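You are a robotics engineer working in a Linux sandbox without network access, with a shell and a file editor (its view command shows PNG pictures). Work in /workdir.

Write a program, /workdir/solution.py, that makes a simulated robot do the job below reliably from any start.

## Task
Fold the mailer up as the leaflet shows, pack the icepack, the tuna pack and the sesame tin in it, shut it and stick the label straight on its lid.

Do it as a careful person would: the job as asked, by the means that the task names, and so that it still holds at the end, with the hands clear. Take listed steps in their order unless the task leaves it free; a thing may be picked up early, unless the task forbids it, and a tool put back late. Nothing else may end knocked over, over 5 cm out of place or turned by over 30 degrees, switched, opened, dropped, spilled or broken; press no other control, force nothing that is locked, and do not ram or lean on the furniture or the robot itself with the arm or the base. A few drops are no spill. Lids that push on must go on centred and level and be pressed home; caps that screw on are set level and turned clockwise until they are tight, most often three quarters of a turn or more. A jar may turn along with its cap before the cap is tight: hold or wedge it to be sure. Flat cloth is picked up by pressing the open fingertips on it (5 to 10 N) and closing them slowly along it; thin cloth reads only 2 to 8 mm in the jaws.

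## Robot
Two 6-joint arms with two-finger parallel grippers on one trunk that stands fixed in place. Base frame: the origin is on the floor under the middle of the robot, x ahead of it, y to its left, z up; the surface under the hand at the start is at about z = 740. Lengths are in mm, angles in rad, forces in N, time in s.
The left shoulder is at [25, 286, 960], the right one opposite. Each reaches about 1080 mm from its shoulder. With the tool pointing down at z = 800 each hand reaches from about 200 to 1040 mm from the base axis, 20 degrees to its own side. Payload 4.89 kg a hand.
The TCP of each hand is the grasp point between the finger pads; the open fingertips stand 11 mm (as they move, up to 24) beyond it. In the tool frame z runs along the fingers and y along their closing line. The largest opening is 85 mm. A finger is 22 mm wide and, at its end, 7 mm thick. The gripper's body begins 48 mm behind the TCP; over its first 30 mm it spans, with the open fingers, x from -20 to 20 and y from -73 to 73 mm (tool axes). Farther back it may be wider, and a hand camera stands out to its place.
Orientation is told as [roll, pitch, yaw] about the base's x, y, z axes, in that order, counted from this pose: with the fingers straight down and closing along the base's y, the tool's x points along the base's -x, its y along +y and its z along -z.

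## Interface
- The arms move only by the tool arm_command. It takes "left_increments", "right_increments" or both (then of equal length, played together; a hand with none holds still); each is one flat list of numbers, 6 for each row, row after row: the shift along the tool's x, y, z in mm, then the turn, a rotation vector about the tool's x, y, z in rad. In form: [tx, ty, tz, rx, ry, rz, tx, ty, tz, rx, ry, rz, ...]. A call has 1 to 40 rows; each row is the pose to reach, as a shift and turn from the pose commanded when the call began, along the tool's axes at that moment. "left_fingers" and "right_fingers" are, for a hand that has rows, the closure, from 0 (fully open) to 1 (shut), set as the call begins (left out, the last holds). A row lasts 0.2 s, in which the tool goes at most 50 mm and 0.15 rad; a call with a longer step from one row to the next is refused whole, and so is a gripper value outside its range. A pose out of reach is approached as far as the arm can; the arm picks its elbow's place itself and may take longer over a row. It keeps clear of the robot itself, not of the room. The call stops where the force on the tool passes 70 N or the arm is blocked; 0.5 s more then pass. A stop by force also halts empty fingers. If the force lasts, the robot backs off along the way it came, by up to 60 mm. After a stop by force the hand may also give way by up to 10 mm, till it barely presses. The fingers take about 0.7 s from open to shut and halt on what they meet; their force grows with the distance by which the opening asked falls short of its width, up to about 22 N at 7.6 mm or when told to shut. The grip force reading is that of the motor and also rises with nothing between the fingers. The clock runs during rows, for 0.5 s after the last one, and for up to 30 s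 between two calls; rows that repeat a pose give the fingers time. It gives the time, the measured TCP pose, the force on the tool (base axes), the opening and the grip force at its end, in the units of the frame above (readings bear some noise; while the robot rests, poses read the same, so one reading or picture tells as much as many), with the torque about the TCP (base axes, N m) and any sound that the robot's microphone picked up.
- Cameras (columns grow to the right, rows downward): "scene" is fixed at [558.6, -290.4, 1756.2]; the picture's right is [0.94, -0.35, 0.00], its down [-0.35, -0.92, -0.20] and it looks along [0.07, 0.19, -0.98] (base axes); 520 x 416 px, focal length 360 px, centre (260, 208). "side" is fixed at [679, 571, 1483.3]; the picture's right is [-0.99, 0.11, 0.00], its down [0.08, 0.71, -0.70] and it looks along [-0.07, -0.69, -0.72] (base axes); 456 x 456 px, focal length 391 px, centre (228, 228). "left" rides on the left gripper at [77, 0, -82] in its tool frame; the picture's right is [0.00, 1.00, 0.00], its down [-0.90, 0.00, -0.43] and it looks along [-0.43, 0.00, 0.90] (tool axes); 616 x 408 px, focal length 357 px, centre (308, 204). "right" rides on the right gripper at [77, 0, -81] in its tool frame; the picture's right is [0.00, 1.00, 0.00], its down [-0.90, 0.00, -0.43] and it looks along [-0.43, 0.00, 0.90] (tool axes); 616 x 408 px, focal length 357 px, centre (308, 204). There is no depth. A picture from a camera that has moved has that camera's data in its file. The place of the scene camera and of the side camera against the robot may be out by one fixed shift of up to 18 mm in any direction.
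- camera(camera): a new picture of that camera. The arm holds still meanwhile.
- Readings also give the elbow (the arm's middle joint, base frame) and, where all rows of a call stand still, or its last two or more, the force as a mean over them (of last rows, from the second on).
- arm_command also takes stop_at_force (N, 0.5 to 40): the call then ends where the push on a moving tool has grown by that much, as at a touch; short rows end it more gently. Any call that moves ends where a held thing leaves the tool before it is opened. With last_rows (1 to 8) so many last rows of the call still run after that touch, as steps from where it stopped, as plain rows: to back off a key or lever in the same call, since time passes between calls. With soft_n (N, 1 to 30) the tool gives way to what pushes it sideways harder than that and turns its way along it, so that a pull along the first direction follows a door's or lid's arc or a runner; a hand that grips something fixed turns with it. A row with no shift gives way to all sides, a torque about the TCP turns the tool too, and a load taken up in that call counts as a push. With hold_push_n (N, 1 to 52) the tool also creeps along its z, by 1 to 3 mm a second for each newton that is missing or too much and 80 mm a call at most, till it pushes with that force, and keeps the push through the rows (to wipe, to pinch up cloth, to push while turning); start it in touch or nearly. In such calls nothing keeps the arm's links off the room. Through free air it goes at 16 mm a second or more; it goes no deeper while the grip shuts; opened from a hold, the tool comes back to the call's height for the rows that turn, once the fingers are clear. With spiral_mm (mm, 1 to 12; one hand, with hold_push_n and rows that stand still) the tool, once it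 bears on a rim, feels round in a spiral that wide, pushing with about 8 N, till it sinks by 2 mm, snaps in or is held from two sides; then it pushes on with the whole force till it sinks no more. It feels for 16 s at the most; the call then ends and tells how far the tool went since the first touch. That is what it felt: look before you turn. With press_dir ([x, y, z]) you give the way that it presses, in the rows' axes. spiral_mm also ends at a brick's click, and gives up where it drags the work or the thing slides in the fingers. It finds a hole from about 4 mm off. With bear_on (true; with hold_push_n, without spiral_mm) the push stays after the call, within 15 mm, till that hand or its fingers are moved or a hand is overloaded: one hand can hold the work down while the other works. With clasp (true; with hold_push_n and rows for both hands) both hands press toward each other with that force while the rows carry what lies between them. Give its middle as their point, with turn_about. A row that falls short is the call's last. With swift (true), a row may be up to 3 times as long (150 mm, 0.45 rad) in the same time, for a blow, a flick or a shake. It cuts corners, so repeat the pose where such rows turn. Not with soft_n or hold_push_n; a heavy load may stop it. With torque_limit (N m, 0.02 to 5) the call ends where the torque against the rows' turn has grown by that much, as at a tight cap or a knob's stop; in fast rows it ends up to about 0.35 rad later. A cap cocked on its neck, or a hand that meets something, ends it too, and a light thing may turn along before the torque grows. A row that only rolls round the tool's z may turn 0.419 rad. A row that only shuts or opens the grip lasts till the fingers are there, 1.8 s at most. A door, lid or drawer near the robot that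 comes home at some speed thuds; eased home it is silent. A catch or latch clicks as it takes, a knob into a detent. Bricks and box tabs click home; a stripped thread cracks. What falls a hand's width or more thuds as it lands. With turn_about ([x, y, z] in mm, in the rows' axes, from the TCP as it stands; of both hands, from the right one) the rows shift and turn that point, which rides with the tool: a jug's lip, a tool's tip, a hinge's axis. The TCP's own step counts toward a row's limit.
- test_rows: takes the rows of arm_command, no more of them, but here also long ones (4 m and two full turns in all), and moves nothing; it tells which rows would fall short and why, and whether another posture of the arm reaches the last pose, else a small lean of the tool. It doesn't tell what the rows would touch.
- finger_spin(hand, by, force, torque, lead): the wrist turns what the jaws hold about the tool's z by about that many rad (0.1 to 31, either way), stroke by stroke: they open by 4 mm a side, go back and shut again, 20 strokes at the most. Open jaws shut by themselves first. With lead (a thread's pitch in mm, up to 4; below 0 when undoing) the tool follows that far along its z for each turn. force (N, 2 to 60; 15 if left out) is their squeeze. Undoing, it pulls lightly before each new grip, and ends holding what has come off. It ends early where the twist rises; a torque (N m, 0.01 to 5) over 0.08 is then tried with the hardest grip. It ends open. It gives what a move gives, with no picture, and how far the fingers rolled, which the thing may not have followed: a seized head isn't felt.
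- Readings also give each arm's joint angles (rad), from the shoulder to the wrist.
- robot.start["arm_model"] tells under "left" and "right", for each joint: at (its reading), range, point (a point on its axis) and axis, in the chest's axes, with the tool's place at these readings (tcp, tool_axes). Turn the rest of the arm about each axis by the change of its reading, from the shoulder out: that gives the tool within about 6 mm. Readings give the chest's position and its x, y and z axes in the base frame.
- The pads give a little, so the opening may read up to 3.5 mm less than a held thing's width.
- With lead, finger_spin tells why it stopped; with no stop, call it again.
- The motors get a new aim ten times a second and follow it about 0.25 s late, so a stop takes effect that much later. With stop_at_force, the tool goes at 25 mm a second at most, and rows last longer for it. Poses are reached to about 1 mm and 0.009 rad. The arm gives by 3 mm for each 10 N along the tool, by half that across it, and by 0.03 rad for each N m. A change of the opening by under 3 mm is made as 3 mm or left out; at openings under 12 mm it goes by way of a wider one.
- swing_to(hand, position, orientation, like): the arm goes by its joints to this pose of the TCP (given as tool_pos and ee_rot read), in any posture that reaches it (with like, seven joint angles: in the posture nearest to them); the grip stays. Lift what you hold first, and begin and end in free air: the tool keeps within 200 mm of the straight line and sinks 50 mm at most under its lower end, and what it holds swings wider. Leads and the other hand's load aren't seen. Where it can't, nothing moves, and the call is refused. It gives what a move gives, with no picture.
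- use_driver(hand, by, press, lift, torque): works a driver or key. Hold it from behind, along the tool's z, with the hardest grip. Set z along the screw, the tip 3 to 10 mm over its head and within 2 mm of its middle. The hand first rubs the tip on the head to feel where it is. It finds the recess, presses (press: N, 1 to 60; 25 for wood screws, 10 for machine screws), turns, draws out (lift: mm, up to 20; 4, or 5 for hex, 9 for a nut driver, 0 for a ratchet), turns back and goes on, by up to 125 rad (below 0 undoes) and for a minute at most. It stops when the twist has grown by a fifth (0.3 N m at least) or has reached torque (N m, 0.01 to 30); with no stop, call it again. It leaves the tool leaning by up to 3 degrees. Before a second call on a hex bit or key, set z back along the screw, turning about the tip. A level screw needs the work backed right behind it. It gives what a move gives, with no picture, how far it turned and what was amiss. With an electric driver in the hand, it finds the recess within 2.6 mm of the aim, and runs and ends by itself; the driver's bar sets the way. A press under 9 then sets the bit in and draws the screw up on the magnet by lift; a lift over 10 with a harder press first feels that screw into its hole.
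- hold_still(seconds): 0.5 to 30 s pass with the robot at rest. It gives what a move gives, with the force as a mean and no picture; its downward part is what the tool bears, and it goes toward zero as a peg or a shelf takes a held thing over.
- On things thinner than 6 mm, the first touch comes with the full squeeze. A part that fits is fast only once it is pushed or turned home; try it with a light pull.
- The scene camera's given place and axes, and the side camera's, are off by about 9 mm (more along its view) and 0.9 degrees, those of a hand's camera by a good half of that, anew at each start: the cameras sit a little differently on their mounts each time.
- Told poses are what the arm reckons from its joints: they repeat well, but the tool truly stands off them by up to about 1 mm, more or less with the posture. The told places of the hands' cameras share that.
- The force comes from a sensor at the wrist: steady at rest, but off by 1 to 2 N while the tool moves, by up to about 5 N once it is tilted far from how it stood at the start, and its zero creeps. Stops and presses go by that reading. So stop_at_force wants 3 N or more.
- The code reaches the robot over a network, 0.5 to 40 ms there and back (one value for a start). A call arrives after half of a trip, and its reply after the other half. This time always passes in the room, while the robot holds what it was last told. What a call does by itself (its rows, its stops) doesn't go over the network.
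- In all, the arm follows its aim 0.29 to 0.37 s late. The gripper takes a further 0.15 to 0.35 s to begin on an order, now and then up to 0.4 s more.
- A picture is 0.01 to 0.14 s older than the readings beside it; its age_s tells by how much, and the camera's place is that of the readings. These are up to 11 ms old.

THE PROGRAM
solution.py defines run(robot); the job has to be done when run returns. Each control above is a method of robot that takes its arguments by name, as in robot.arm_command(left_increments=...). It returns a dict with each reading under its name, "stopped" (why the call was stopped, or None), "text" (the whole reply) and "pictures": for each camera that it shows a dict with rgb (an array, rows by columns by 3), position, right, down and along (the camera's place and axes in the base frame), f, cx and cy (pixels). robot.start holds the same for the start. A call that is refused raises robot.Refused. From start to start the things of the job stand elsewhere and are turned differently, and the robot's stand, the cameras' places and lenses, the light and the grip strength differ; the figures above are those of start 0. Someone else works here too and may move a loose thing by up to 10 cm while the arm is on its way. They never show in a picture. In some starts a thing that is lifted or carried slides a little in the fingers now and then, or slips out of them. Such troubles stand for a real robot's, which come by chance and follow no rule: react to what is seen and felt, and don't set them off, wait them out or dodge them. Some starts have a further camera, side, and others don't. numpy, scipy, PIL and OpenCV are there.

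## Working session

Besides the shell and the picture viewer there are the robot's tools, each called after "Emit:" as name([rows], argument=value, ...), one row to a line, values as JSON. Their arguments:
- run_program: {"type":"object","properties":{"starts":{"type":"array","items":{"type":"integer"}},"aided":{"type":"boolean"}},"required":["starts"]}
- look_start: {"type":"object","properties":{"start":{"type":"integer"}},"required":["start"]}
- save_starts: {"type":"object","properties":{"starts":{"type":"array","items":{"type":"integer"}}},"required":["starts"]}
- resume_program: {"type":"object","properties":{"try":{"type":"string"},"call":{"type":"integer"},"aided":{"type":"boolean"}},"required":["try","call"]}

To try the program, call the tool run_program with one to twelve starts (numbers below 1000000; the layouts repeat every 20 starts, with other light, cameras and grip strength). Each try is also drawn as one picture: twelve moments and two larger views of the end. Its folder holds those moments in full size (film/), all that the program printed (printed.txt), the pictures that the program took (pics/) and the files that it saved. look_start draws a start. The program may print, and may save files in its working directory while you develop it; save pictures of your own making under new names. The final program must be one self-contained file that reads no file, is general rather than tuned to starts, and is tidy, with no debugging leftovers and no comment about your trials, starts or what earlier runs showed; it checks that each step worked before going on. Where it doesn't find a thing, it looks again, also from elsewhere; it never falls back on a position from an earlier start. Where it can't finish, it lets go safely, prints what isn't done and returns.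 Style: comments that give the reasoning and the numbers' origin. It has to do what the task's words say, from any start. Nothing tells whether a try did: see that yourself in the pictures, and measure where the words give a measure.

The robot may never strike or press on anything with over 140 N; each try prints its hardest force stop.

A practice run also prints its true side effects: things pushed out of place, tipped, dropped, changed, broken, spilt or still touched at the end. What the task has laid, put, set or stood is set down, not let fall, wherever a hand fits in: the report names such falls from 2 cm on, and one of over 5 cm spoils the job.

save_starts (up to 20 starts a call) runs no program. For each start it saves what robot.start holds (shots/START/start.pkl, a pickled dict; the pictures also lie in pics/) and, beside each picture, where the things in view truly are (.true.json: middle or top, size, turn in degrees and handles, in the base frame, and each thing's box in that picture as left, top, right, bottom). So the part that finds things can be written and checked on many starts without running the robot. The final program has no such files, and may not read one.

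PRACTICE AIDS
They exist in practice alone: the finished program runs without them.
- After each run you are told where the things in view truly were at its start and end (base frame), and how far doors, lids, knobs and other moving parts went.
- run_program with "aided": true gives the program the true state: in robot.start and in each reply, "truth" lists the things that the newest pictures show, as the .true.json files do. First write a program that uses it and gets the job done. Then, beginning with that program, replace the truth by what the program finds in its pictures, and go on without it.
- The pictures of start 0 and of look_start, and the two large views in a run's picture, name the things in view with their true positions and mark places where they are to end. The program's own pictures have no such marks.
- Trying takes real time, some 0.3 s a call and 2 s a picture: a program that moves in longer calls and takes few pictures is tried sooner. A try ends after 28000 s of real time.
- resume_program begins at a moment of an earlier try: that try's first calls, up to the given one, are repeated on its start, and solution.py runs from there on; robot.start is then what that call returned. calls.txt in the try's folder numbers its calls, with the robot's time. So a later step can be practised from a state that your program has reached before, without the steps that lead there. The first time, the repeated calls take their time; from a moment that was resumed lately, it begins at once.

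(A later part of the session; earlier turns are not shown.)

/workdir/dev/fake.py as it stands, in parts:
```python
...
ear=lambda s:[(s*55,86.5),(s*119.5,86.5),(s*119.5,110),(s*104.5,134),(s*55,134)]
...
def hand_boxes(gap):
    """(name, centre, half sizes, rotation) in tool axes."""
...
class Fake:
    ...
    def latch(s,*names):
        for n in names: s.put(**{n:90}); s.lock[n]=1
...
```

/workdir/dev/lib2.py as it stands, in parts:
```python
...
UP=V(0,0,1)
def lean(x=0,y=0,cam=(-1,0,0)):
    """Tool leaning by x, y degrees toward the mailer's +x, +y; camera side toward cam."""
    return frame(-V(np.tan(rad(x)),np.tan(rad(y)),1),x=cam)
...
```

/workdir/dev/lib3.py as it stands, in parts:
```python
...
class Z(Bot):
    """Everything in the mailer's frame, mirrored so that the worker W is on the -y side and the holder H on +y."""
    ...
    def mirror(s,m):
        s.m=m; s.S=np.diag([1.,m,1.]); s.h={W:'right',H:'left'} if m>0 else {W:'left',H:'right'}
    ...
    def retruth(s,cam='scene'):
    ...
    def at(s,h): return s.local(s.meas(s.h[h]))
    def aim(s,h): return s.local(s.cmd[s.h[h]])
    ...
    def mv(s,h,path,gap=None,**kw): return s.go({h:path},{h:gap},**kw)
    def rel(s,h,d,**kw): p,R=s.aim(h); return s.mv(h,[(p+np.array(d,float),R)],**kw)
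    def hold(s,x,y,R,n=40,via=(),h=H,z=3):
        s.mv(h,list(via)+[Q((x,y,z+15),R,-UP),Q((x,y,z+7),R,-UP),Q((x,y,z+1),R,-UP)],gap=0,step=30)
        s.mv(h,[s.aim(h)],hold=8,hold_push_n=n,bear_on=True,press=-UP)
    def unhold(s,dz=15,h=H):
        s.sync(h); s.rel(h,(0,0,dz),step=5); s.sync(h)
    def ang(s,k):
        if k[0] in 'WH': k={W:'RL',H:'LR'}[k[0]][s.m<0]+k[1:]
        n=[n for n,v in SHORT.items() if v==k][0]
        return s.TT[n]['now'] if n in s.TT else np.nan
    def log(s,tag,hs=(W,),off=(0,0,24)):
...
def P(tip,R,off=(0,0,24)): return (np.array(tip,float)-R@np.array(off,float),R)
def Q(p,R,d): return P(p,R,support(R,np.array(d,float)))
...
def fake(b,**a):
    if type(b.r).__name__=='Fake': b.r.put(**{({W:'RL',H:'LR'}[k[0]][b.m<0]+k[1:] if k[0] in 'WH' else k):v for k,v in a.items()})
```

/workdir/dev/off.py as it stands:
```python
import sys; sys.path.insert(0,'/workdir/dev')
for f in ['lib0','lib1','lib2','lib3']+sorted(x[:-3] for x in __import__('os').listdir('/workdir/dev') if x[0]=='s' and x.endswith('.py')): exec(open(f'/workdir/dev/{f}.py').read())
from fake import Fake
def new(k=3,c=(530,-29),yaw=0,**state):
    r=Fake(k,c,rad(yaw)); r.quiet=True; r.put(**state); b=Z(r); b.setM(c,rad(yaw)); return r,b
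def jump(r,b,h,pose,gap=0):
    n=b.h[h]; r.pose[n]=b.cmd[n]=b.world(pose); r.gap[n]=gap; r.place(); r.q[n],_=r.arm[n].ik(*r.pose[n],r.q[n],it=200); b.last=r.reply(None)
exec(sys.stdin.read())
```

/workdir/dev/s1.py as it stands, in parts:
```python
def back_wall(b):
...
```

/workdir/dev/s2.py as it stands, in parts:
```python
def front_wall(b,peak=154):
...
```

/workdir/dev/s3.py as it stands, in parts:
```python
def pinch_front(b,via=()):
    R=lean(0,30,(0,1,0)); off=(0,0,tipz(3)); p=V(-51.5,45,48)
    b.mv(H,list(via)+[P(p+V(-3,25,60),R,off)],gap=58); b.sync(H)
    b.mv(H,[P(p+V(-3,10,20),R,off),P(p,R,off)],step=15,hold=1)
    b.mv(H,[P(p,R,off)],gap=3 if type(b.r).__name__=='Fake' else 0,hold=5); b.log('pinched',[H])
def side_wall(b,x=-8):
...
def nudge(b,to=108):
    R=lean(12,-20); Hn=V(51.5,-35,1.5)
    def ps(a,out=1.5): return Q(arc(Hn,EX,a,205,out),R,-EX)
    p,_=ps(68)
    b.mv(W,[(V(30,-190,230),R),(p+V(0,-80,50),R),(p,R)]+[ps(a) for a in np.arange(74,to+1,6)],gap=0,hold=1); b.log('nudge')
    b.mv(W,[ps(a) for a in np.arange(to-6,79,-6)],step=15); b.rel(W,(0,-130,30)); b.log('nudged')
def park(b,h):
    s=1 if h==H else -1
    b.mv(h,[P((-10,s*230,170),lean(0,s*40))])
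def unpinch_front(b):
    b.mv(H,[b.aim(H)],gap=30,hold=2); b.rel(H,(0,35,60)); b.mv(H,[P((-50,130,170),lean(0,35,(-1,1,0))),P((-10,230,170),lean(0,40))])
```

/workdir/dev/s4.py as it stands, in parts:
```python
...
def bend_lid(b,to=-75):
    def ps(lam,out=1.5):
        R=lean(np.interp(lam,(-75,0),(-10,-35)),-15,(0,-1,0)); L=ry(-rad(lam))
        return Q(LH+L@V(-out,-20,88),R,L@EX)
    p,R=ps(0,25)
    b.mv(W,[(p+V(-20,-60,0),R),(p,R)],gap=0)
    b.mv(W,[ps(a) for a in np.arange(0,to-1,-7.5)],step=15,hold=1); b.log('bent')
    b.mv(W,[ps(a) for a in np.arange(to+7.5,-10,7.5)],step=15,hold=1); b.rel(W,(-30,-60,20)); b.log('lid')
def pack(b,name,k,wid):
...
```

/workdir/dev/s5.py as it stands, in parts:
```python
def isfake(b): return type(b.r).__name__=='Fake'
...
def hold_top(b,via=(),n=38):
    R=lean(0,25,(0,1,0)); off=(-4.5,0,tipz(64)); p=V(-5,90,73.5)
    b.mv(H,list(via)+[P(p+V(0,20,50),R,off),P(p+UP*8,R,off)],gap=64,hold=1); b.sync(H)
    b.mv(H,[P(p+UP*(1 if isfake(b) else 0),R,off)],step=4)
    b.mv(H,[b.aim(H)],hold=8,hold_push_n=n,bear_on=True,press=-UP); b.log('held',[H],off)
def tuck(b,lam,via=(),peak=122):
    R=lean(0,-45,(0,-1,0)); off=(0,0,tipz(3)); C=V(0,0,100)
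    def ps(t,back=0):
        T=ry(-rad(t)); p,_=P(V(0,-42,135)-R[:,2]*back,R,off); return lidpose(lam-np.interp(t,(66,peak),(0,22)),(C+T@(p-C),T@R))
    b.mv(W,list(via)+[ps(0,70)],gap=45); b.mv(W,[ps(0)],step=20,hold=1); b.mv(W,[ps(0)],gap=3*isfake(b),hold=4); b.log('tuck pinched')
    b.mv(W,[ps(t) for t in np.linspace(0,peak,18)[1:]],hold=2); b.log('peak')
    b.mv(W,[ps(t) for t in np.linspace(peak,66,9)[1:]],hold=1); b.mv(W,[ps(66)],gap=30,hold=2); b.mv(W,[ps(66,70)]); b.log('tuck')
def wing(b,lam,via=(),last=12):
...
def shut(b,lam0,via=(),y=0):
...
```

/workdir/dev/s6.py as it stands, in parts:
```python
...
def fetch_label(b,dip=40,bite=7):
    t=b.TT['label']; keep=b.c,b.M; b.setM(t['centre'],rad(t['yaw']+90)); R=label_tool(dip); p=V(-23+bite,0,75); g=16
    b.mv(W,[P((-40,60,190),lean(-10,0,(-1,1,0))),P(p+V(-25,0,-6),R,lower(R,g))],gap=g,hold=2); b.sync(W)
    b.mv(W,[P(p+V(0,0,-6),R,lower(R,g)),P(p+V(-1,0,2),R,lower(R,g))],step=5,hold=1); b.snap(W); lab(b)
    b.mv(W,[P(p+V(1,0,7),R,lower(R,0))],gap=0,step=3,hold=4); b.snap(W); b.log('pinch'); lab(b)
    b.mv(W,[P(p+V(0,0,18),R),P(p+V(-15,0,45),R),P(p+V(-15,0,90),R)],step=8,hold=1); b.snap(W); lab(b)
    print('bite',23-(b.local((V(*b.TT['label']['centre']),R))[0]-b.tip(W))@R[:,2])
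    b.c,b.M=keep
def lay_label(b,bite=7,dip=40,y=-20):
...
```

View /workdir/tmp/a.png

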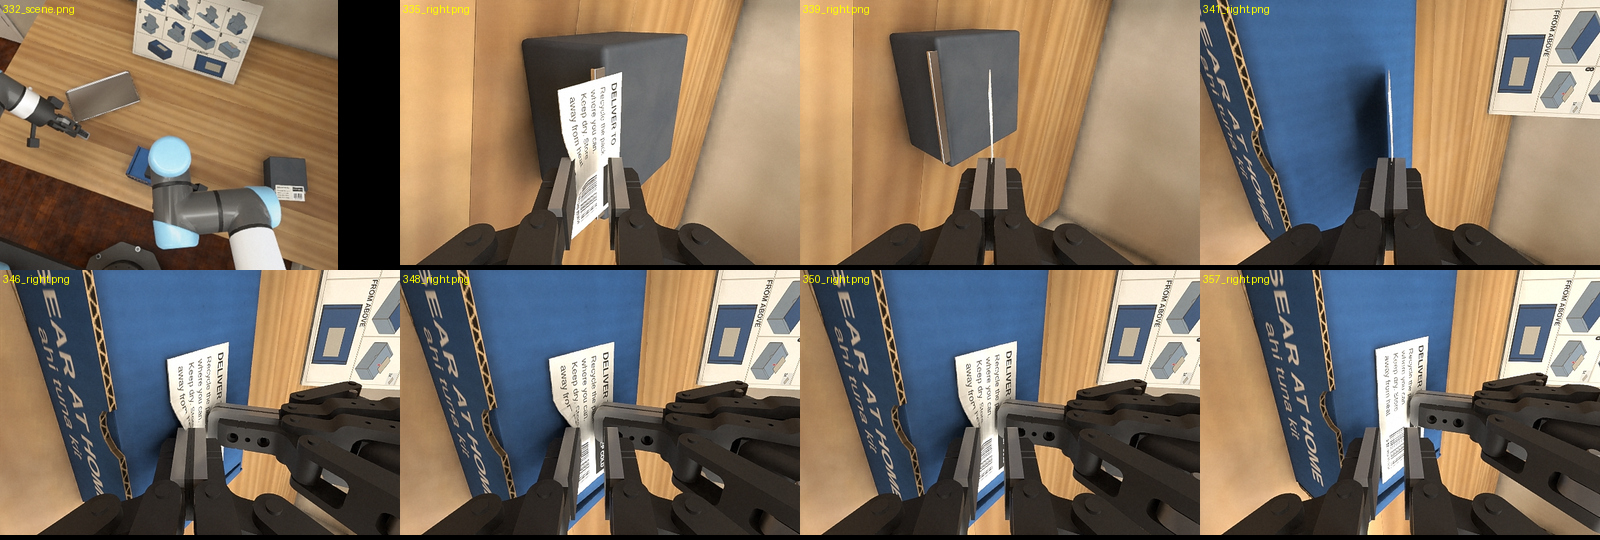

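View /workdir/runs/040_start3/film.png

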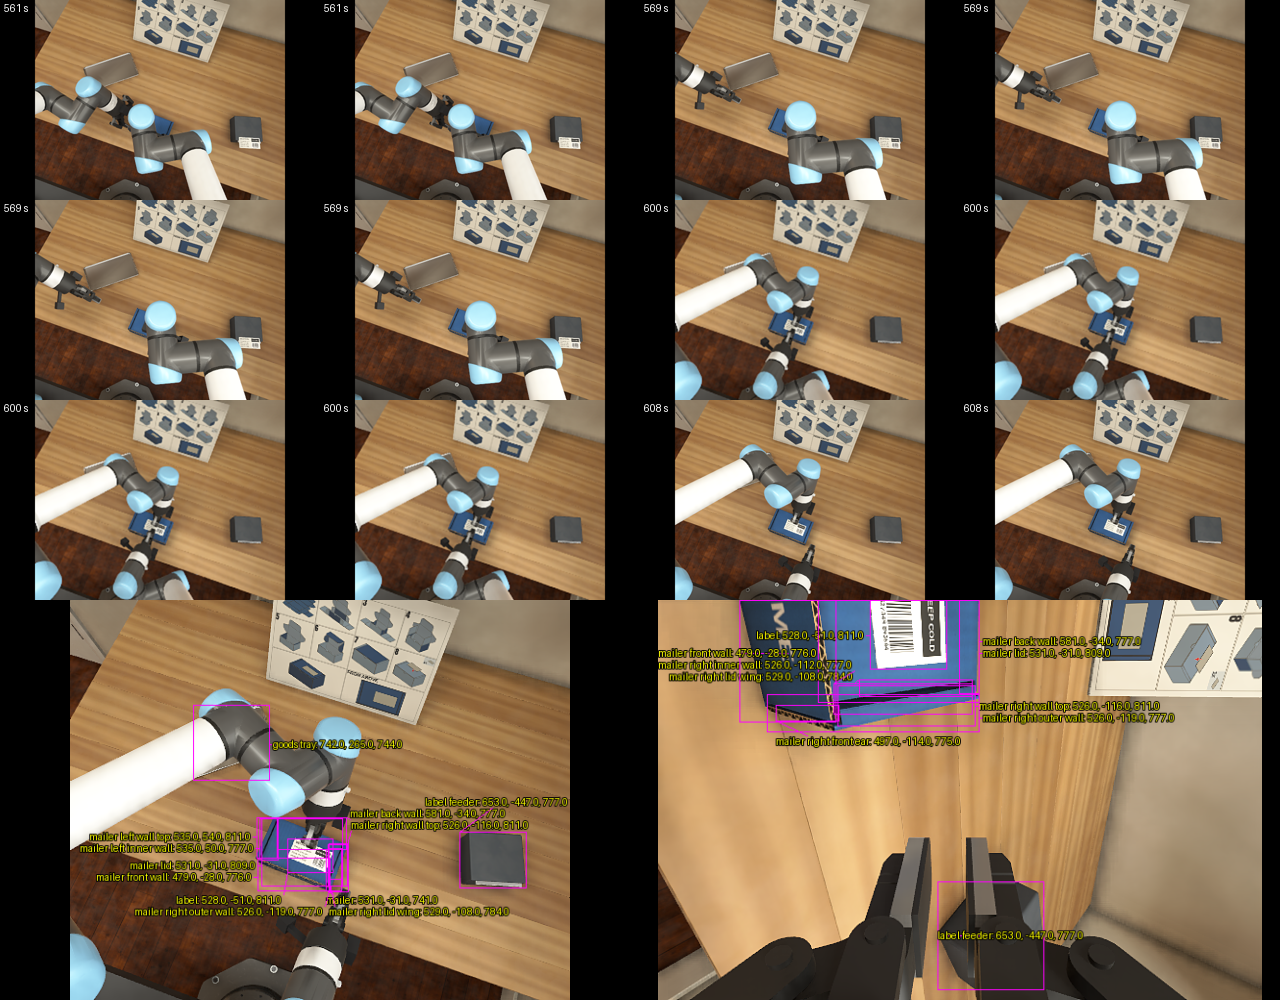

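```bash
cd /workdir && for f in 6 7 8 9 10; do echo "--- e$f"; cat dev/e$f.py; done; for d in runs/02[0-9]_start3 runs/03[0-2]_start3; do echo $d $(wc -l < $d/calls.txt) $(sed -n '/^def run/,$p' $d/solution.py | wc -l); done; sed -n '/^def run/,$p' runs/030_start3/solution.py; cut -c1-190 runs/030_start3/printed.txt | tail -n 32
```

```text
--- e6
def run(robot):
    b = Z(robot); b.retruth(None)
    back_wall(b)
    b.save()
--- e7
def run(robot):
    b = Z(robot); b.setM((529.3,-30),rad(-3.6))
    front_wall(b)
    b.unhold(); RH=lean(0,50); b.hold(0,68,RH,30)
    b.mv(W,[Q((-100,-200,170),lean(0,-30),-UP),Q((40,-220,150),lean(0,-50),-UP)],gap=0)
    ear(b,1); ear(b,-1)
    b.snap('scene','side'); b.log('end')
    b.save()
--- e8
def run(robot):
    b = Z(robot); b.retruth(None)
    back_wall(b); b.retruth()
    front_wall(b); b.retruth()
    b.unhold(); b.hold(0,68,lean(0,50),30)
    b.mv(W,[Q((-100,-200,170),lean(0,-30),-UP),Q((0,-220,150),lean(0,-50),-UP)],gap=0)
    ear(b,1); ear(b,-1); b.retruth()
    side_raise(b); side_roll(b)
    b.mv(W,[b.aim(W)],gap=30,hold=3); b.log('open'); b.rel(W,(0,0,80)); b.snap(W,'scene','side'); b.log('end')
    b.save()
--- e9
def run(robot):
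    b = Z(robot); b.setM((530,-29.5),rad(-3.2))
    front_wall(b); b.retruth()
    b.unhold(); b.hold(0,68,lean(0,50),30)
    b.mv(W,[Q((-100,-200,170),lean(0,-30),-UP),Q((0,-220,150),lean(0,-50),-UP)],gap=0)
    ear(b,1); ear(b,-1); b.retruth()
    b.unhold(); pinch_front(b,[Q((-10,150,110),lean(0,45),-UP),Q((-50,130,130),lean(0,35,(-1,1,0)),-UP)])
    side_wall(b)
    b.mv(W,[b.aim(W)],gap=30,hold=3); b.log('open'); b.rel(W,(0,0,80)); b.snap(W,'scene','side'); b.log('end')
    b.save()
--- e10
def run(robot):
    b = Z(robot); b.setM((531.2,-31.2),rad(-2.9)); b.snap('scene','side'); b.mirror(-1); b.brief=1
    b.mv(W,[P((-10,-150,190),lean(0,0,(0,-1,0)))])
    pinch_front(b,[Q((-50,130,150),lean(0,35,(-1,1,0)),-UP)])
    pack(b,'icepack',0,52); pack(b,'tuna pack',1,48); pack(b,'sesame tin',2,50)
    unpinch_front(b); b.retruth(); b.snap('side'); b.log('end'); b.save()
runs/020_start3 93 10
runs/021_start3 92 9
runs/022_start3 93 9
runs/023_start3 86 10
runs/024_start3 90 7
runs/025_start3 88 8
runs/026_start3 98 8
runs/027_start3 91 8
runs/028_start3 88 8
runs/029_start3 136 16
runs/030_start3 135 14
runs/031_start3 185 8
runs/032_start3 202 6
def run(robot):
    b = Z(robot); b.setM((531.9,-29.2),rad(-2.8)); b.mirror(-1); x=-8
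    b.rel(W,(0,0,-28),step=3.5,hold=2); b.log('slip')
    b.mv(W,[b.at(W)],step=5); b.mv(W,[b.aim(W)],gap=30,hold=3)
    R=lean(-5,0); b.mv(W,[P((x,-84,95),lean(-8,0))]); b.log('open')
    b.mv(W,[Q((0,-84,84),R,-UP)],gap=0,hold=3)
    b.mv(W,[Q((0,-84,z),R,-UP) for z in (76,73,70,67)],step=3,hold=2); b.log('seat')
    b.rel(W,(0,0,30),step=10)
    unpinch_front(b); park(b,W); b.retruth()
    b.mirror(1)
    pinch_front(b,[Q((-10,170,130),lean(0,45),-UP),Q((-50,130,150),lean(0,35,(-1,1,0)),-UP)])
    side_wall(b)
    unpinch_front(b); park(b,W); b.retruth(); b.log('end')
    b.snap('side'); b.save()
   ~~ heard: click
[slip] t=219 |W [-6. -83.6 26.4] F[-7.3 -2.3 41.8] g9.6 |M[-2. 2. 2.] -93 t0 FW=90 BW=84 Lfe=90 Lbe=90 Lout=90 Ltop=91 Lin=89 Rfe=84 Rbe=82 heard:click
[open] t=223 |W [-8.6 -84.1 95.3] F[-0.1 -0.2 0.1] g30.4 |M[-1. 2. 2.] -93 t0 FW=90 LID=3 Lfe=90 Lbe=89 Lout=90 Ltop=91 Lin=89 Rfe=84 Rbe=82
[seat] t=227 |W [6.9 -83.5 73.7] F[-3. -0.2 13.2] g0.0 |M[-1. 2. 2.] -93 t0 FW=90 LID=2 Lfe=90 Lbe=90 Lout=90 Ltop=91 Lin=88 Rfe=84 Rbe=82
pose [531.  -31.1] -3.2
[pinched] t=245 |H [-51.2 44.8 48.5] F[-0.3 -0.2 0.6] g2.9 |M[-0. 0. 2.] -93 t0 FW=90 BW=89 LID=2 Lfe=90 Lbe=89 Lout=90 Ltop=91 Lin=88 Rfe=84
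[rolled] t=248 |H [-51.1 51.7 54.2] F[-0.2 -0.5 0.5] g2.9 |M[-0. 1. 14.] -93 t8 FW=90 BW=89 Lfe=90 Lbe=89 Lout=90 Ltop=91 Lin=88
[up] t=252 |W [-7.5 -150.2 107.6] F[-0.2 -0.5 -0.1] g0.0 |H [-50.8 45. 48.6] F[-0. 0.5 0.3] g2.9 |M[-0. 0. 2.] -93 t0 FW=90 Lfe=90 Lbe=89 Lout=90 Ltop=91 Lin=88 Rout=60 Rtop=8 Rin=7
[opened] t=255 |W [-6.7 -190.8 78.8] F[-0.1 -0.2 0.9] g85.3 |M[-0. 0. 2.] -93 t0 FW=90 Lfe=90 Lbe=89 Lout=90 Ltop=91 Lin=88 Rout=61 Rtop=5 Rin=4
[190] t=258 |W [-5.8 -69.1 41.8] F[0.2 -0.5 2.6] g85.3 |M[-0. 0. 2.] -93 t0 FW=90 Lfe=90 Lout=90 Ltop=91 Lin=88 Rfe=90 Rbe=90 Rout=90 Rtop=88 Rin=11
[pinch] t=266 |W [-7.7 -83.6 36.9] F[-0.8 5.6 0.9] g17.1 |M[0. -2. 3.] -93 t1 FW=90 Lfe=90 Lout=90 Ltop=91 Lin=88 Rfe=89 Rbe=89 Rout=89 Rtop=82 Rin=87
[slip] t=269 |W [-7. -83.3 30.9] F[-10.2 1.2 56. ] g17.7 |M[0. -2. 1.] -93 t0 FW=90 Lfe=90 Lout=90 Ltop=91 Lin=88 Rfe=89 Rbe=89 Rout=89 Rtop=80 Rin=90
[open] t=274 |W [-7.9 -84.2 95.2] F[0.5 -0.4 0.2] g29.9 |M[-0. 0. 2.] -93 t0 FW=90 Lfe=90 Lout=90 Ltop=91 Lin=89 Rfe=90 Rout=90 Rtop=80 Rin=100
   ~~ heard: click
[seat] t=278 |W [7.5 -83.5 73.9] F[-2.7 -0.4 14.5] g0.0 |M[-0. 0. 2.] -93 t0 FW=90 Lfe=90 Lout=90 Ltop=91 Lin=89 Rbe=90 Rout=90 Rtop=92 Rin=87 heard:click
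pose [531.2 -31.2] -2.9
[end] t=287 |W [-10.3 -230.2 170.4] F[-0.4 0.5 0.5] g0.0 |M[-0. 0. 1.] -93 t0 Lfe=90 Lout=90 Ltop=91 Lin=89 Rfe=90 Rout=90 Rtop=92 Rin=87
```

```bash
cd /workdir && sed -n '/^def run/,$p' runs/029_start3/solution.py; cut -c1-170 runs/029_start3/printed.txt | head -n 32; echo; cut -c1-150 runs/020_start3/printed.txt | head -n 14;  sed -n '/^def run/,$p' runs/031_start3/solution.py; cut -c1-150 runs/028_start3/printed.txt | head -n 22
```

```text
def run(robot):
    b = Z(robot); b.setM((530,-29.5),rad(-3.2))
    front_wall(b); b.retruth()
    b.mv(W,[Q((-100,-200,170),lean(0,-30),-UP),Q((0,-220,150),lean(0,-50),-UP)],gap=0)
    ear(b,1); ear(b,-1); b.retruth()
    b.unhold(); park(b,H)
    b.mirror(-1); b.hold(0,156,lean(0,50),30)
    ear(b,1); ear(b,-1); b.retruth(); nudge(b)
    for m in (-1,1):
        b.mirror(m)
        if m<0: b.unhold()
        pinch_front(b,[Q((-10,170,130),lean(0,45),-UP),Q((-50,130,150),lean(0,35,(-1,1,0)),-UP)])
        b.mv(W,[P((-8,-260,200),lean(0,-40))])
        side_wall(b)
        b.mv(H,[b.aim(H)],gap=30,hold=2); b.rel(H,(0,35,60)); b.mv(H,[P((-50,130,170),lean(0,35,(-1,1,0))),P((-10,230,170),lean(0,40))]); park(b,W); b.retruth(); b.log('end')
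    b.snap('side'); b.save()
edge: table 1.1 edge 2.8 [-11.9   0.9   1.9]
[lift] t=76 |W [-101.3 28.4 46.2] F[-9.8 -0.9 3.9] g48.1 |M[1. -0. 1.] -93 t0 FW=40 BW=86 Lbe=-17
[free] t=77 |W [-111.2 28.9 54.8] F[0.7 0.1 0.3] g46.7 |M[1. -0. 1.] -93 t0 FW=15 BW=86 Lbe=-17
[back] t=86 |W [-114.1 -0. 79.5] F[1.1 0.4 0.2] g46.7 |M[1. -0. 1.] -93 t0 FW=49 BW=86 Lbe=-17
[136] t=99 |W [-17.1 19.2 40.8] F[-1.2 -0.9 3.2] g0.0 |M[1. 1. 2.] -93 t0 FW=133 BW=85 Lbe=-17
[141] t=100 |W [-13.4 19.8 36.2] F[-1.4 -0.1 9.3] g0.0 |M[1. 1. 1.] -93 t0 FW=139 BW=85 Lfe=-5 Lbe=-17 Rfe=-4
[146] t=102 |W [-10.6 19.8 32.3] F[-3.9 -3.2 18.7] g0.0 |M[1. 1. 1.] -93 t0 FW=144 BW=85 Lfe=-13 Lbe=-17 Rfe=-13
[150] t=103 |W [-8.9 20. 30. ] F[-4.9 -3.2 19.3] g0.0 |M[1. 1. 1.] -93 t0 FW=147 BW=85 Lfe=-21 Lbe=-17 Rfe=-21
[154] t=104 |W [-7.6 19.9 27.8] F[-11.5 -2.9 21. ] g0.0 |M[1. 1. 1.] -93 t0 FW=150 BW=85 Lfe=-29 Lbe=-17 Rfe=-29
[done] t=109 |W [-102.8 20. 103.5] F[0.9 -0.2 0. ] g0.0 |M[1. 1. 2.] -93 t0 FW=85 BW=85 Lfe=-11 Lbe=-17 Rfe=-11
pose [531. -29.] -3.0
[90] t=119 |W [17.1 -90.8 16.8] F[0.5 -0.1 0.4] g0.0 |M[0. 0. 2.] -93 t0 Lfe=-11 Lbe=-17 Rfe=-11 Rbe=88
[162] t=122 |W [29.5 -55.1 14.6] F[-1.2 0.6 1.4] g0.0 |M[0. 0. 2.] -93 t0 BW=81 Lfe=-11 Lbe=-17 Rfe=-11 Rbe=157
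[ear] t=126 |W [24.6 -153.5 49.7] F[0.1 0.9 -0.2] g0.0 |M[0. 0. 2.] -93 t0 Lfe=-11 Lbe=-17 Rbe=83
[90] t=131 |W [-16.4 -90.8 16. ] F[-0.3 -0.6 1.1] g0.0 |M[0. 0. 2.] -93 t0 Lfe=-11 Lbe=-17 Rfe=88 Rbe=83
[162] t=134 |W [-29.1 -54.9 14.8] F[0.8 -0.5 0.6] g0.0 |M[0. 0. 2.] -93 t0 FW=78 Lfe=-11 Lbe=-17 Rfe=159 Rbe=83
[ear] t=138 |W [-25.4 -153.3 50.3] F[0.3 0.8 -0.3] g0.0 |M[0. 0. 2.] -93 t0 Lfe=-11 Lbe=-17 Rfe=84 Rbe=83
pose [531.3 -29. ] -2.9
[90] t=152 |W [16.1 -90.3 16.2] F[0.8 -0.7 1.6] g0.0 |M[-0. 0. 2.] -93 t0 Lfe=-11 Lbe=88 Rfe=84 Rbe=82
[162] t=154 |W [29.3 -54.2 13.7] F[-1. -0.2 1.9] g0.0 |M[1. -0. 1.] -93 t0 BW=81 Lfe=-11 Lbe=158 Rfe=84 Rbe=82
[ear] t=159 |W [24.8 -152.2 49.7] F[-0.4 0.6 1. ] g0.0 |M[1. -0. 2.] -93 t0 Lbe=83 Rfe=84 Rbe=82
[90] t=166 |W [-16.4 -89.8 16. ] F[-0.5 -1.3 1.2] g0.0 |M[1. -0. 2.] -93 t0 Lfe=88 Lbe=83 Rfe=84 Rbe=82
[162] t=170 |W [-29.3 -54.5 14. ] F[1.1 -0.1 2.2] g0.0 |M[1. -0. 2.] -93 t0 FW=78 Lfe=159 Lbe=83 Rfe=84 Rbe=82
[ear] t=173 |W [-25.1 -152.4 49.1] F[-0.2 0.3 1.2] g0.0 |M[1. -0. 2.] -93 t0 Lfe=87 Lbe=83 Rfe=84 Rbe=82
pose [531.9 -29.2] -2.8
[nudge] t=178 |W [13.9 -33.7 197. ] F[2.1 1.3 0.4] g0.0 |M[0. -0. 2.] -93 t0 BW=93 LID=17 TUCK=3 Rfe=84 Rbe=82
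[nudged] t=182 |W [84.4 -163.4 231.1] F[0.4 0.5 0.6] g0.0 |M[0. -0. 2.] -93 t0 FW=78 BW=87 Rfe=84 Rbe=82
[pinched] t=192 |H [-52.5 44.9 47.9] F[-0.5 -0.7 1.2] g2.9 |M[-2. 2. 2.] -93 t0 FW=90 BW=85 LID=4 Lfe=87 Rfe=84 Rbe=82
[rolled] t=197 |H [-51.5 52.3 53.4] F[-0.3 -0.7 2. ] g2.9 |M[-1. 3. 13.] -93 t8 FW=90 BW=84 LID=4 Rfe=84 Rbe=82 Rout=8
[up] t=201 |W [-7.9 -148.4 107.4] F[-0. -1. 0.] g0.0 |H [-52.1 45. 48. ] F[0.1 0.5 0.2] g2.9 |M[-2. 2. 2.] -93 t0 FW=90 Lfe=87 Lbe=83 Lout=60 Ltop=8 Lin=7 Rfe=84 Rbe=82
[opened] t=203 |W [-6.6 -189.3 78.3] F[-0.3 -0.6 0.6] g85.3 |M[-1. 2. 2.] -93 t0 FW=90 BW=83 Lfe=87 Lout=61 Ltop=5 Lin=4 Rfe=84 Rbe=82
[190] t=207 |W [-5.3 -67.4 41.2] F[-0.7 -0.7 3. ] g85.3 |M[-1. 2. 2.] -93 t0 FW=90 BW=82 Lfe=90 Lbe=90 Lout=90 Ltop=85 Lin=16 Rfe=84 Rbe=82

pose [530. -29.] -3.0
edge lift: table 0.9 edge 1.0 [ 3.8 -1.6 -0.1]
[lifted] t=23 |W [147.6 -101.5 122.2] F[3.6 -2.2 0.8] g46.1 |M[0. 0. 2.] -93 t0 BW=42 LID=12 Rwing=6
[free] t=26 |W [162.7 -133.6 140.1] F[-0.3 0.3 0.2] g0.0 |M[0. 0. 2.] -93 t0 BW=10
[under] t=29 |W [243.6 -56.4 15.1] F[0.3 1. 0.3] g0.0 |M[0. 0. 2.] -93 t0 BW=14
[120] t=34 |W [-36.3 -41.3 168.7] F[1.2 0.8 0.1] g0.0 |M[0. 0. 2.] -93 t0 BW=115 LID=8 Ltop=3
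[slid] t=37 |W [32.2 29.4 50. ] F[0.8 0. 2.4] g0.0 |M[0. 0. 2.] -93 t0 BW=120 Ltop=3
[136] t=39 |W [17.4 29.3 45.2] F[3.7 0.8 1.4] g0.0 |M[0. 0. 2.] -93 t0 BW=135 Ltop=3
[144] t=41 |W [12.2 29.2 39.2] F[2.6 -0.1 15.2] g0.0 |M[0. 0. 1.] -93 t0 BW=142 Lbe=-11 Ltop=3 Rbe=-11
[152] t=43 |W [9.4 29.6 34.9] F[7. 0.5 23.1] g0.0 |M[0. 0. 1.] -93 t0 BW=148 Lbe=-23 Ltop=3 Rbe=-23
[160] t=44 |W [7.5 29.5 31.4] F[8.2 0.1 30.9] g0.0 |M[0. 0. 1.] -93 t0 BW=152 Lbe=-36 Ltop=3 Rbe=-36
[done] t=51 |W [98.9 -120.9 188.4] F[-0.4 1.5 0.7] g0.0 |M[0. 0. 2.] -93 t0 BW=86 Lbe=-17 Ltop=2
[done] t=51 |W [98.9 -120.9 188.4] F[-0.4 1.5 0.7] g0.0 |M[0. 0. 2.] -93 t0 BW=86 Lbe=-17 Ltop=2
pose [530. -29.] -3.0
def run(robot):
    b = Z(robot); b.setM((531.2,-31.2),rad(-2.9)); b.snap('scene','side')
    pinch_front(b,[Q((-10,170,130),lean(0,45),-UP),Q((-50,130,150),lean(0,35,(-1,1,0)),-UP)])
    b.mv(W,[P((-50,-150,170),lean(-15,-25,(-1,-1,0)))])
    bend_lid(b); b.mv(H,[b.aim(H)],gap=30,hold=2); b.rel(H,(0,35,80))
    b.mv(W,[P((-50,-200,170),lean(-15,-25,(-1,-1,0)))]); park(b,W); b.retruth(); b.log('lid')
    pack(b,'icepack',0,52); pack(b,'tuna pack',1,48); pack(b,'sesame tin',2,50)
    b.retruth(); b.snap('side'); b.log('end'); b.save()
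[-8] t=179 |W [-7.6 -84.7 33.9] F[-1.9 -0.3 9. ] g9.3 |H [-51.6 45.4 48. ] F[0.1 -0.4 -1. ] g3.2 |M[-1. 1. 2.] -91 t0 FW=90 BW=79 Lfe=-16 Rfe=90 Rbe=9
[-14] t=180 |W [-7. -84.5 33.2] F[-0.5 -2.2 15.2] g9.3 |H [-51.6 45.5 48.1] F[-0.3 0.8 -0.1] g2.9 |M[-1. 1. 2.] -91 t0 FW=90 BW=80 Lfe=-16 Rfe=90 Rbe=
[-4] t=182 |W [-7. -84.5 32.2] F[0. -2.3 15.2] g9.3 |H [-51.5 45.8 48.3] F[-0.3 1.2 -0.2] g2.9 |M[-0. 1. 2.] -91 t0 FW=90 BW=80 Lfe=-16 Rfe=90 Rbe=90 
[-14] t=183 |W [-6.6 -84.4 31. ] F[1.1 -1.7 18.7] g9.3 |H [-51.6 45.7 48.3] F[-0.1 0.9 -0.2] g2.9 |M[-0. 1. 2.] -91 t0 FW=90 BW=80 Lfe=-16 Rfe=90 Rbe=
[-8] t=184 |W [-6.7 -84.2 30.5] F[-1.6 -2.2 21.3] g9.3 |H [-51.6 45.7 48.3] F[-0.3 0.9 0. ] g2.9 |M[-0. 1. 2.] -91 t0 FW=89 BW=80 Lfe=-16 Rfe=90 Rbe=9
[open] t=188 |W [-6.7 -83.6 31.1] F[0.4 0.5 0.9] g30.4 |M[-0. -0. 2.] -91 t0 FW=90 BW=80 Lfe=-16 Rfe=89 Rbe=89 Rout=89 Rtop=62 Rin=102
[end] t=189 |W [-6.4 -84.5 111.2] F[0.3 0.2 -0.2] g29.9 |M[-1. 1. 2.] -91 t0 FW=89 Lfe=-16 Rfe=87 Rbe=84 Rout=51 Rtop=39 Rin=67
```

```bash
cd /workdir && cat > dev/s7.py <<'E'
VF=lambda:[Q((-10,170,130),lean(0,45),-UP),Q((-50,130,150),lean(0,35,(-1,1,0)),-UP)]
def stage(b,n):
    print('==',n,b.last['clock'] if 'clock' in b.last else '')
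    if isfake(b): b.r.marks.append((n,len(b.r.trace)))
def job(b,m0=1):
    b.mirror(m0); stage(b,'back'); back_wall(b); fake(b,BW=86); b.retruth()
    stage(b,'front'); front_wall(b); fake(b,FW=85); b.retruth()
    stage(b,'ears'); b.mv(W,[Q((-100,-200,170),lean(0,-30),-UP),Q((0,-220,150),lean(0,-50),-UP)],gap=0)
    ear(b,1); ear(b,-1); b.retruth()
    b.unhold(); park(b,H)
    b.mirror(-m0); b.hold(0,156,lean(0,50),30)
    ear(b,1); ear(b,-1); b.retruth(); stage(b,'nudge'); nudge(b); b.unhold(); park(b,H); park(b,W)
    for m in (1,-1):
        b.mirror(m); stage(b,'side%d'%m)
        pinch_front(b,VF())
        b.mv(W,[P((-8,-260,200),lean(0,-40))])
        side_wall(b)
        if isfake(b): c='RL'[m<0]; b.r.latch('BW','FW',*[c+k for k in('fe','be','out','top','in')])
        if m>0: unpinch_front(b); park(b,W)
        b.retruth(); b.log('end')
    b.brief=1; stage(b,'bend')
    b.mv(W,[P((-50,-150,170),lean(-15,-25,(-1,-1,0)))]); bend_lid(b); fake(b,LID=-34.5)
    b.mv(W,[P((-10,-150,190),lean(0,0,(0,-1,0)))]); stage(b,'pack')
    if not isfake(b): pack(b,'icepack',0,52); pack(b,'tuna pack',1,48); pack(b,'sesame tin',2,50)
    b.retruth(); lam=b.ang('LID'); stage(b,'tuck')
    tuck(b,lam,[P((40,-170,240),lean(20,-25,(-1,-1,0)))]); stage(b,'wing-1'); wing(b,lam,[P((40,-200,220),lean(15,-40,(-1,-1,0)))])
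    b.mv(W,[P((20,-230,170),lean(0,-45))]); unpinch_front(b); b.mirror(1); stage(b,'wing1')
    pinch_front(b,VF()[1:]); wing(b,lam,[P((40,-230,190),lean(15,-45,(-1,-.5,0)))])
    b.mv(H,[b.aim(H)],gap=30,hold=2); b.rel(H,(0,35,60)); stage(b,'shut')
    hold_top(b); shut(b,lam,[P((60,-220,190),lean(25,-60,(-1,0,0)))]); b.unhold(60); b.retruth(); b.log('end')
    b.rel(W,(0,-60,100)); b.mv(H,[P((-10,230,190),lean(0,40))]); stage(b,'label')
    if not isfake(b): fetch_label(b); lay_label(b)
E
cat > dev/t7.py <<'E'
import io,contextlib
r,b=new(c=(550,0),yaw=0); r.marks=[]; r.trace=[]
buf=io.StringIO()
with contextlib.redirect_stdout(buf): job(b)
print('\n'.join(l[:150] for l in buf.getvalue().split('\n') if l.startswith(('==','   call','!!'))))
pickle.dump((r.marks,r.trace),open('tmp/trace.pkl','wb'))
E
time python3 dev/off.py < dev/t7.py
```

```text
== back 0
   call 5 r.pad>table:1.7
   call 7 r.pad>Rwing:0.6
== front 43.200000000000074
   call 34 r.pad>FW:1.4
   call 44 r.pad>FW:1.4
== ears 90.60000000000075
== nudge 144.60000000000034
   call 71 l.pad>TUCK:0.7
   call 72 l.pad>TUCK:0.7
== side1 155.5999999999997
   call 84 r.backing>Rin:1.2
   call 85 r.backing>Rin:0.6
   call 87 r.pad>Rin:1.1 r.pad>Rout:2.4
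   call 88 r.pad>Rin:1.2 r.pad>Rout:3.4
   call 89 r.pad>Rin:1.3 r.pad>Rout:4.0 r.link>Rout:0.3
   call 90 r.pad>Rout:3.4 r.link>Rout:1.0
   call 91 r.pad>Rin:3.8 r.pad>Rout:5.2 r.link>Rout:3.3 r.pad>Rfe:2.0 r.follower>Rout:2.2 r.follower>Rin:1.8 r.link>Rin:2.6 r.link>Rfe:0.8 r.link>Rtop
   call 92 r.pad>Rfe:1.6 r.pad>Rin:2.8 r.follower>Rin:0.7 r.link>Rfe:0.2 r.link>Rin:1.5 r.pad>Rout:5.0 r.follower>Rout:1.7 r.link>Rout:2.8 r.link>Rbe:
   call 93 r.pad>Rfe:1.5 r.pad>Rin:2.6 r.follower>Rin:0.4 r.link>Rfe:0.1 r.link>Rin:1.3 r.pad>Rout:5.0 r.follower>Rout:1.7 r.link>Rout:2.8 r.pad>table
   call 94 r.pad>Rfe:1.1 r.pad>Rin:2.1 r.link>Rin:0.7 r.pad>Rout:4.5 r.follower>Rout:1.2 r.link>Rout:2.3 r.pad>table:11.2 r.pad>base:14.4 r.backing>ta
   call 95 r.pad>Rin:0.7
   call 96 r.small>TUCK:0.7
   call 97 r.small>TUCK:0.3 r.pad>Rin:0.9
   call 99 r.small>TUCK:4.0
   call 100 r.small>TUCK:4.0
   call 101 r.small>TUCK:4.0
   call 102 r.small>TUCK:2.5
== side-1 195.79999999999742
   call 110 l.backing>Lin:1.2
   call 111 l.backing>Lin:0.6
   call 113 l.pad>Lout:2.4 l.pad>Lin:1.2
   call 114 l.pad>Lout:3.4 l.pad>Lin:1.2
   call 115 l.pad>Lout:4.0 l.pad>Lin:1.4 l.link>Lout:0.5
   call 116 l.pad>Lout:3.4 l.link>Lout:1.0
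   call 117 l.pad>Lout:5.2 l.pad>Lin:3.9 l.link>Lout:3.3 l.pad>Lfe:2.0 l.follower>Lout:2.2 l.follower>Lin:1.9 l.link>Lin:2.6 l.link>Lfe:0.8 l.link>Lto
   call 118 l.pad>Lfe:1.6 l.pad>Lout:5.0 l.pad>Lin:2.7 l.follower>Lout:1.8 l.link>Lfe:0.2 l.link>Lout:2.9 l.follower>Lin:0.5 l.link>Lin:1.3 l.link>Lbe
   call 119 l.pad>Lfe:1.5 l.pad>Lout:5.0 l.pad>Lin:2.7 l.follower>Lout:1.8 l.link>Lfe:0.1 l.link>Lbe:0.2 l.link>Lout:2.9 l.follower>Lin:0.4 l.link>Lin
   call 120 l.pad>Lfe:1.0 l.pad>Lout:4.5 l.follower>Lout:1.4 l.link>Lout:2.4 l.pad>Lin:2.2 l.link>Lin:0.8 l.pad>table:11.2 l.backing>table:4.3 l.pad>b
   call 121 l.pad>Lin:0.7
   call 122 l.small>TUCK:0.7
   call 123 l.small>TUCK:0.0 l.pad>Lin:1.0
   call 124 l.small>TUCK:0.1
== bend 229.5999999999955
   call 125 l.small>TUCK:0.3
   call 127 r.pad>FW:0.9 l.pad>LID:0.6
   call 128 l.pad>LID:0.8
== pack 241.39999999999483
== tuck 241.39999999999483
   call 134 l.pad>TUCK:3.1 r.pad>FW:0.8 l.link>TUCK:3.0 l.follower>TUCK:2.1
   call 135 l.pad>TUCK:1.1
== wing-1 255.59999999999403
   call 142 l.pad>Lwing:1.0
   call 149 l.link>LID:0.3
   call 150 l.link>LID:0.4
   call 151 l.pad>Lwing:1.2
   call 152 l.pad>Lwing:1.1 l.link>LID:0.4
   call 153 l.pad>Lwing:1.4
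== wing1 293.5999999999919
   call 163 l.pad>FW:0.6
   call 164 l.pad>FW:0.6
   call 165 r.pad>Rwing:1.0
   call 172 r.link>LID:0.3
   call 173 r.link>LID:0.4
   call 174 r.pad>Rwing:1.2
   call 175 r.pad>Rwing:1.1 r.link>LID:0.4
   call 176 r.pad>Rwing:1.4
== shut 331.19999999998976
   call 183 r.link>LID:0.4
   call 184 r.pad>LID:0.7
   call 191 r.pad>TUCK:0.7
   call 192 r.pad>TUCK:1.0
   call 193 r.pad>TUCK:1.0
   call 194 r.pad>TUCK:0.9
== label 372.9999999999874
real	0m50.675s
user	0m50.449s
sys	0m0.162s
```

```bash
cd /workdir && cat > dev/swept.py <<'E'
import sys,pickle,numpy as np,cv2; sys.path.insert(0,'/workdir/dev')
from fake import hand_boxes
marks,tr=pickle.load(open('tmp/trace.pkl','rb')); marks.append(('end',len(tr)))
def pts(gap):
    o=[]
    for n,c,hs,a in hand_boxes(gap):
        g=np.array([(x,y,z) for x in np.linspace(-1,1,4) for y in np.linspace(-1,1,4) for z in np.linspace(-1,1,5)])*hs
        ca,sa=np.cos(a),np.sin(a); o.append(g@np.array([[1,0,0],[0,ca,-sa],[0,sa,ca]]).T+c)
    o.append(np.array([(r*np.cos(t),r*np.sin(t),z) for t in np.arange(16)*np.pi/8 for z,r in [(z,39) for z in range(-200,-100,10)]+[(z,50) for z in range(-290,-200,10)]]))
    return np.vstack(o)
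ims=[]
groups={'back':['back'],'front':['front'],'ears':['ears','nudge'],'side1':['side1'],'side-1':['side-1'],'rest':['bend','pack','tuck','wing-1','wing1','shut']}
for g,names in groups.items():
    Hm=np.full((80,110),999.)
    for (n,a),(_,e) in zip(marks,marks[1:]):
        if n not in names: continue
        for f in tr[a:e]:
            for h,((p,R),gap) in f.items():
                q=pts(gap)@R.T+p-(550,0,740); i=((500-q[:,0])/10).astype(int); j=((550-q[:,1])/10).astype(int); k=(i>=0)&(i<80)&(j>=0)&(j<110)
                np.minimum.at(Hm,(i[k],j[k]),q[k,2])
    im=np.full((80,110,3),255,'u1'); im[Hm<160]=(220,220,220); im[Hm<85]=(0,200,255); im[Hm<28]=(0,0,255)
    im=cv2.resize(im,None,fx=4.5,fy=4.5,interpolation=0)
    for x in range(-200,500,100):
        for y in range(-500,501,100): cv2.circle(im,(int((550-y)*.45),int((500-x)*.45)),3 if x==y==0 else 1,(0,0,0),-1)
    cv2.putText(im,g,(3,14),0,.5,(0,0,0)); ims.append(im)
cv2.imwrite('tmp/a.png',np.vstack([np.hstack(ims[:3]),np.hstack(ims[3:])]))
E
python3 dev/swept.py
```

```text
(no output)
```

View /workdir/tmp/a.png

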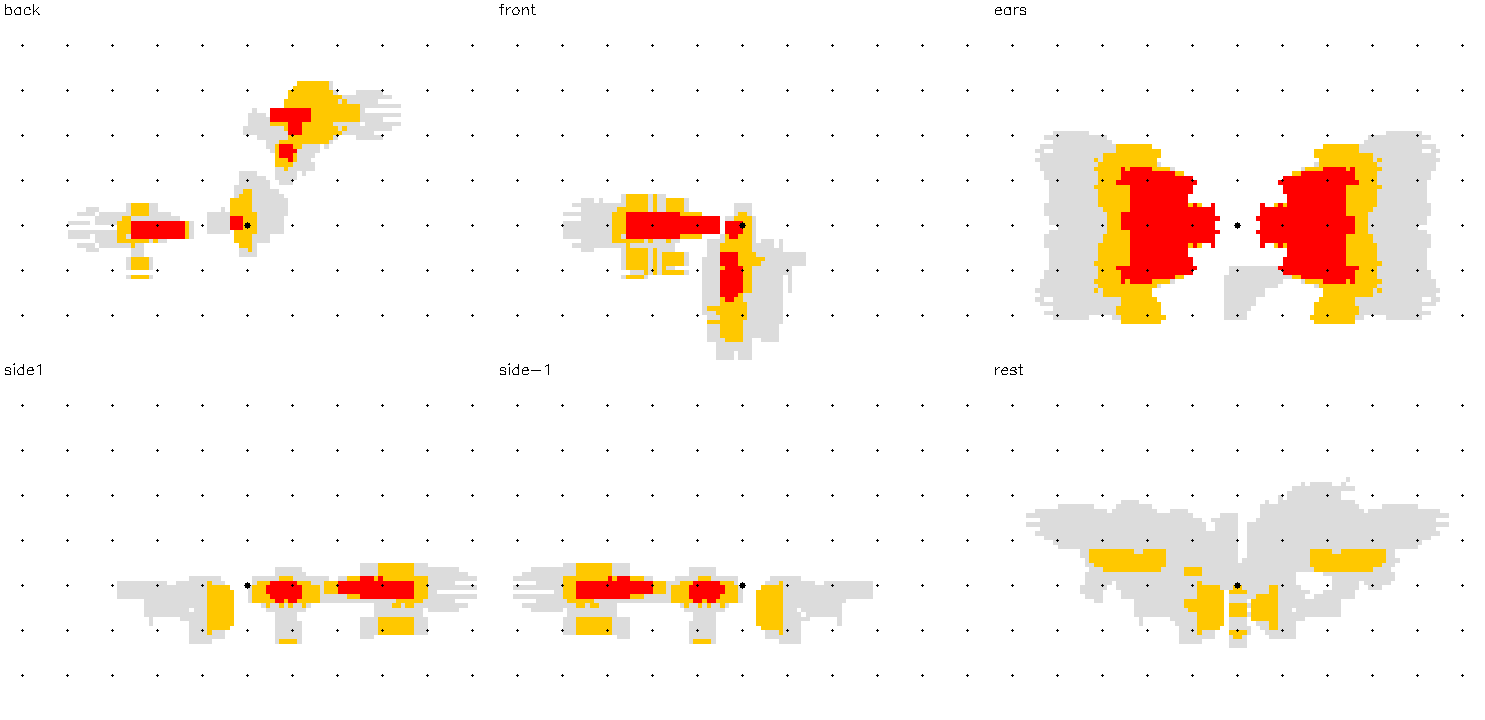

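```bash
cd /workdir && cat > dev/e15.py <<'E'
import sys
def run(robot):
    keep=sys.stdout; sys.stdout=open('log.txt','w')
    try:
        b = Z(robot); b.retruth(None); job(b)
    except Exception as e:
        import traceback; traceback.print_exc(file=sys.stdout)
    finally: sys.stdout.close(); sys.stdout=keep
E
dev/mk e15
```

```text
(no output)
```

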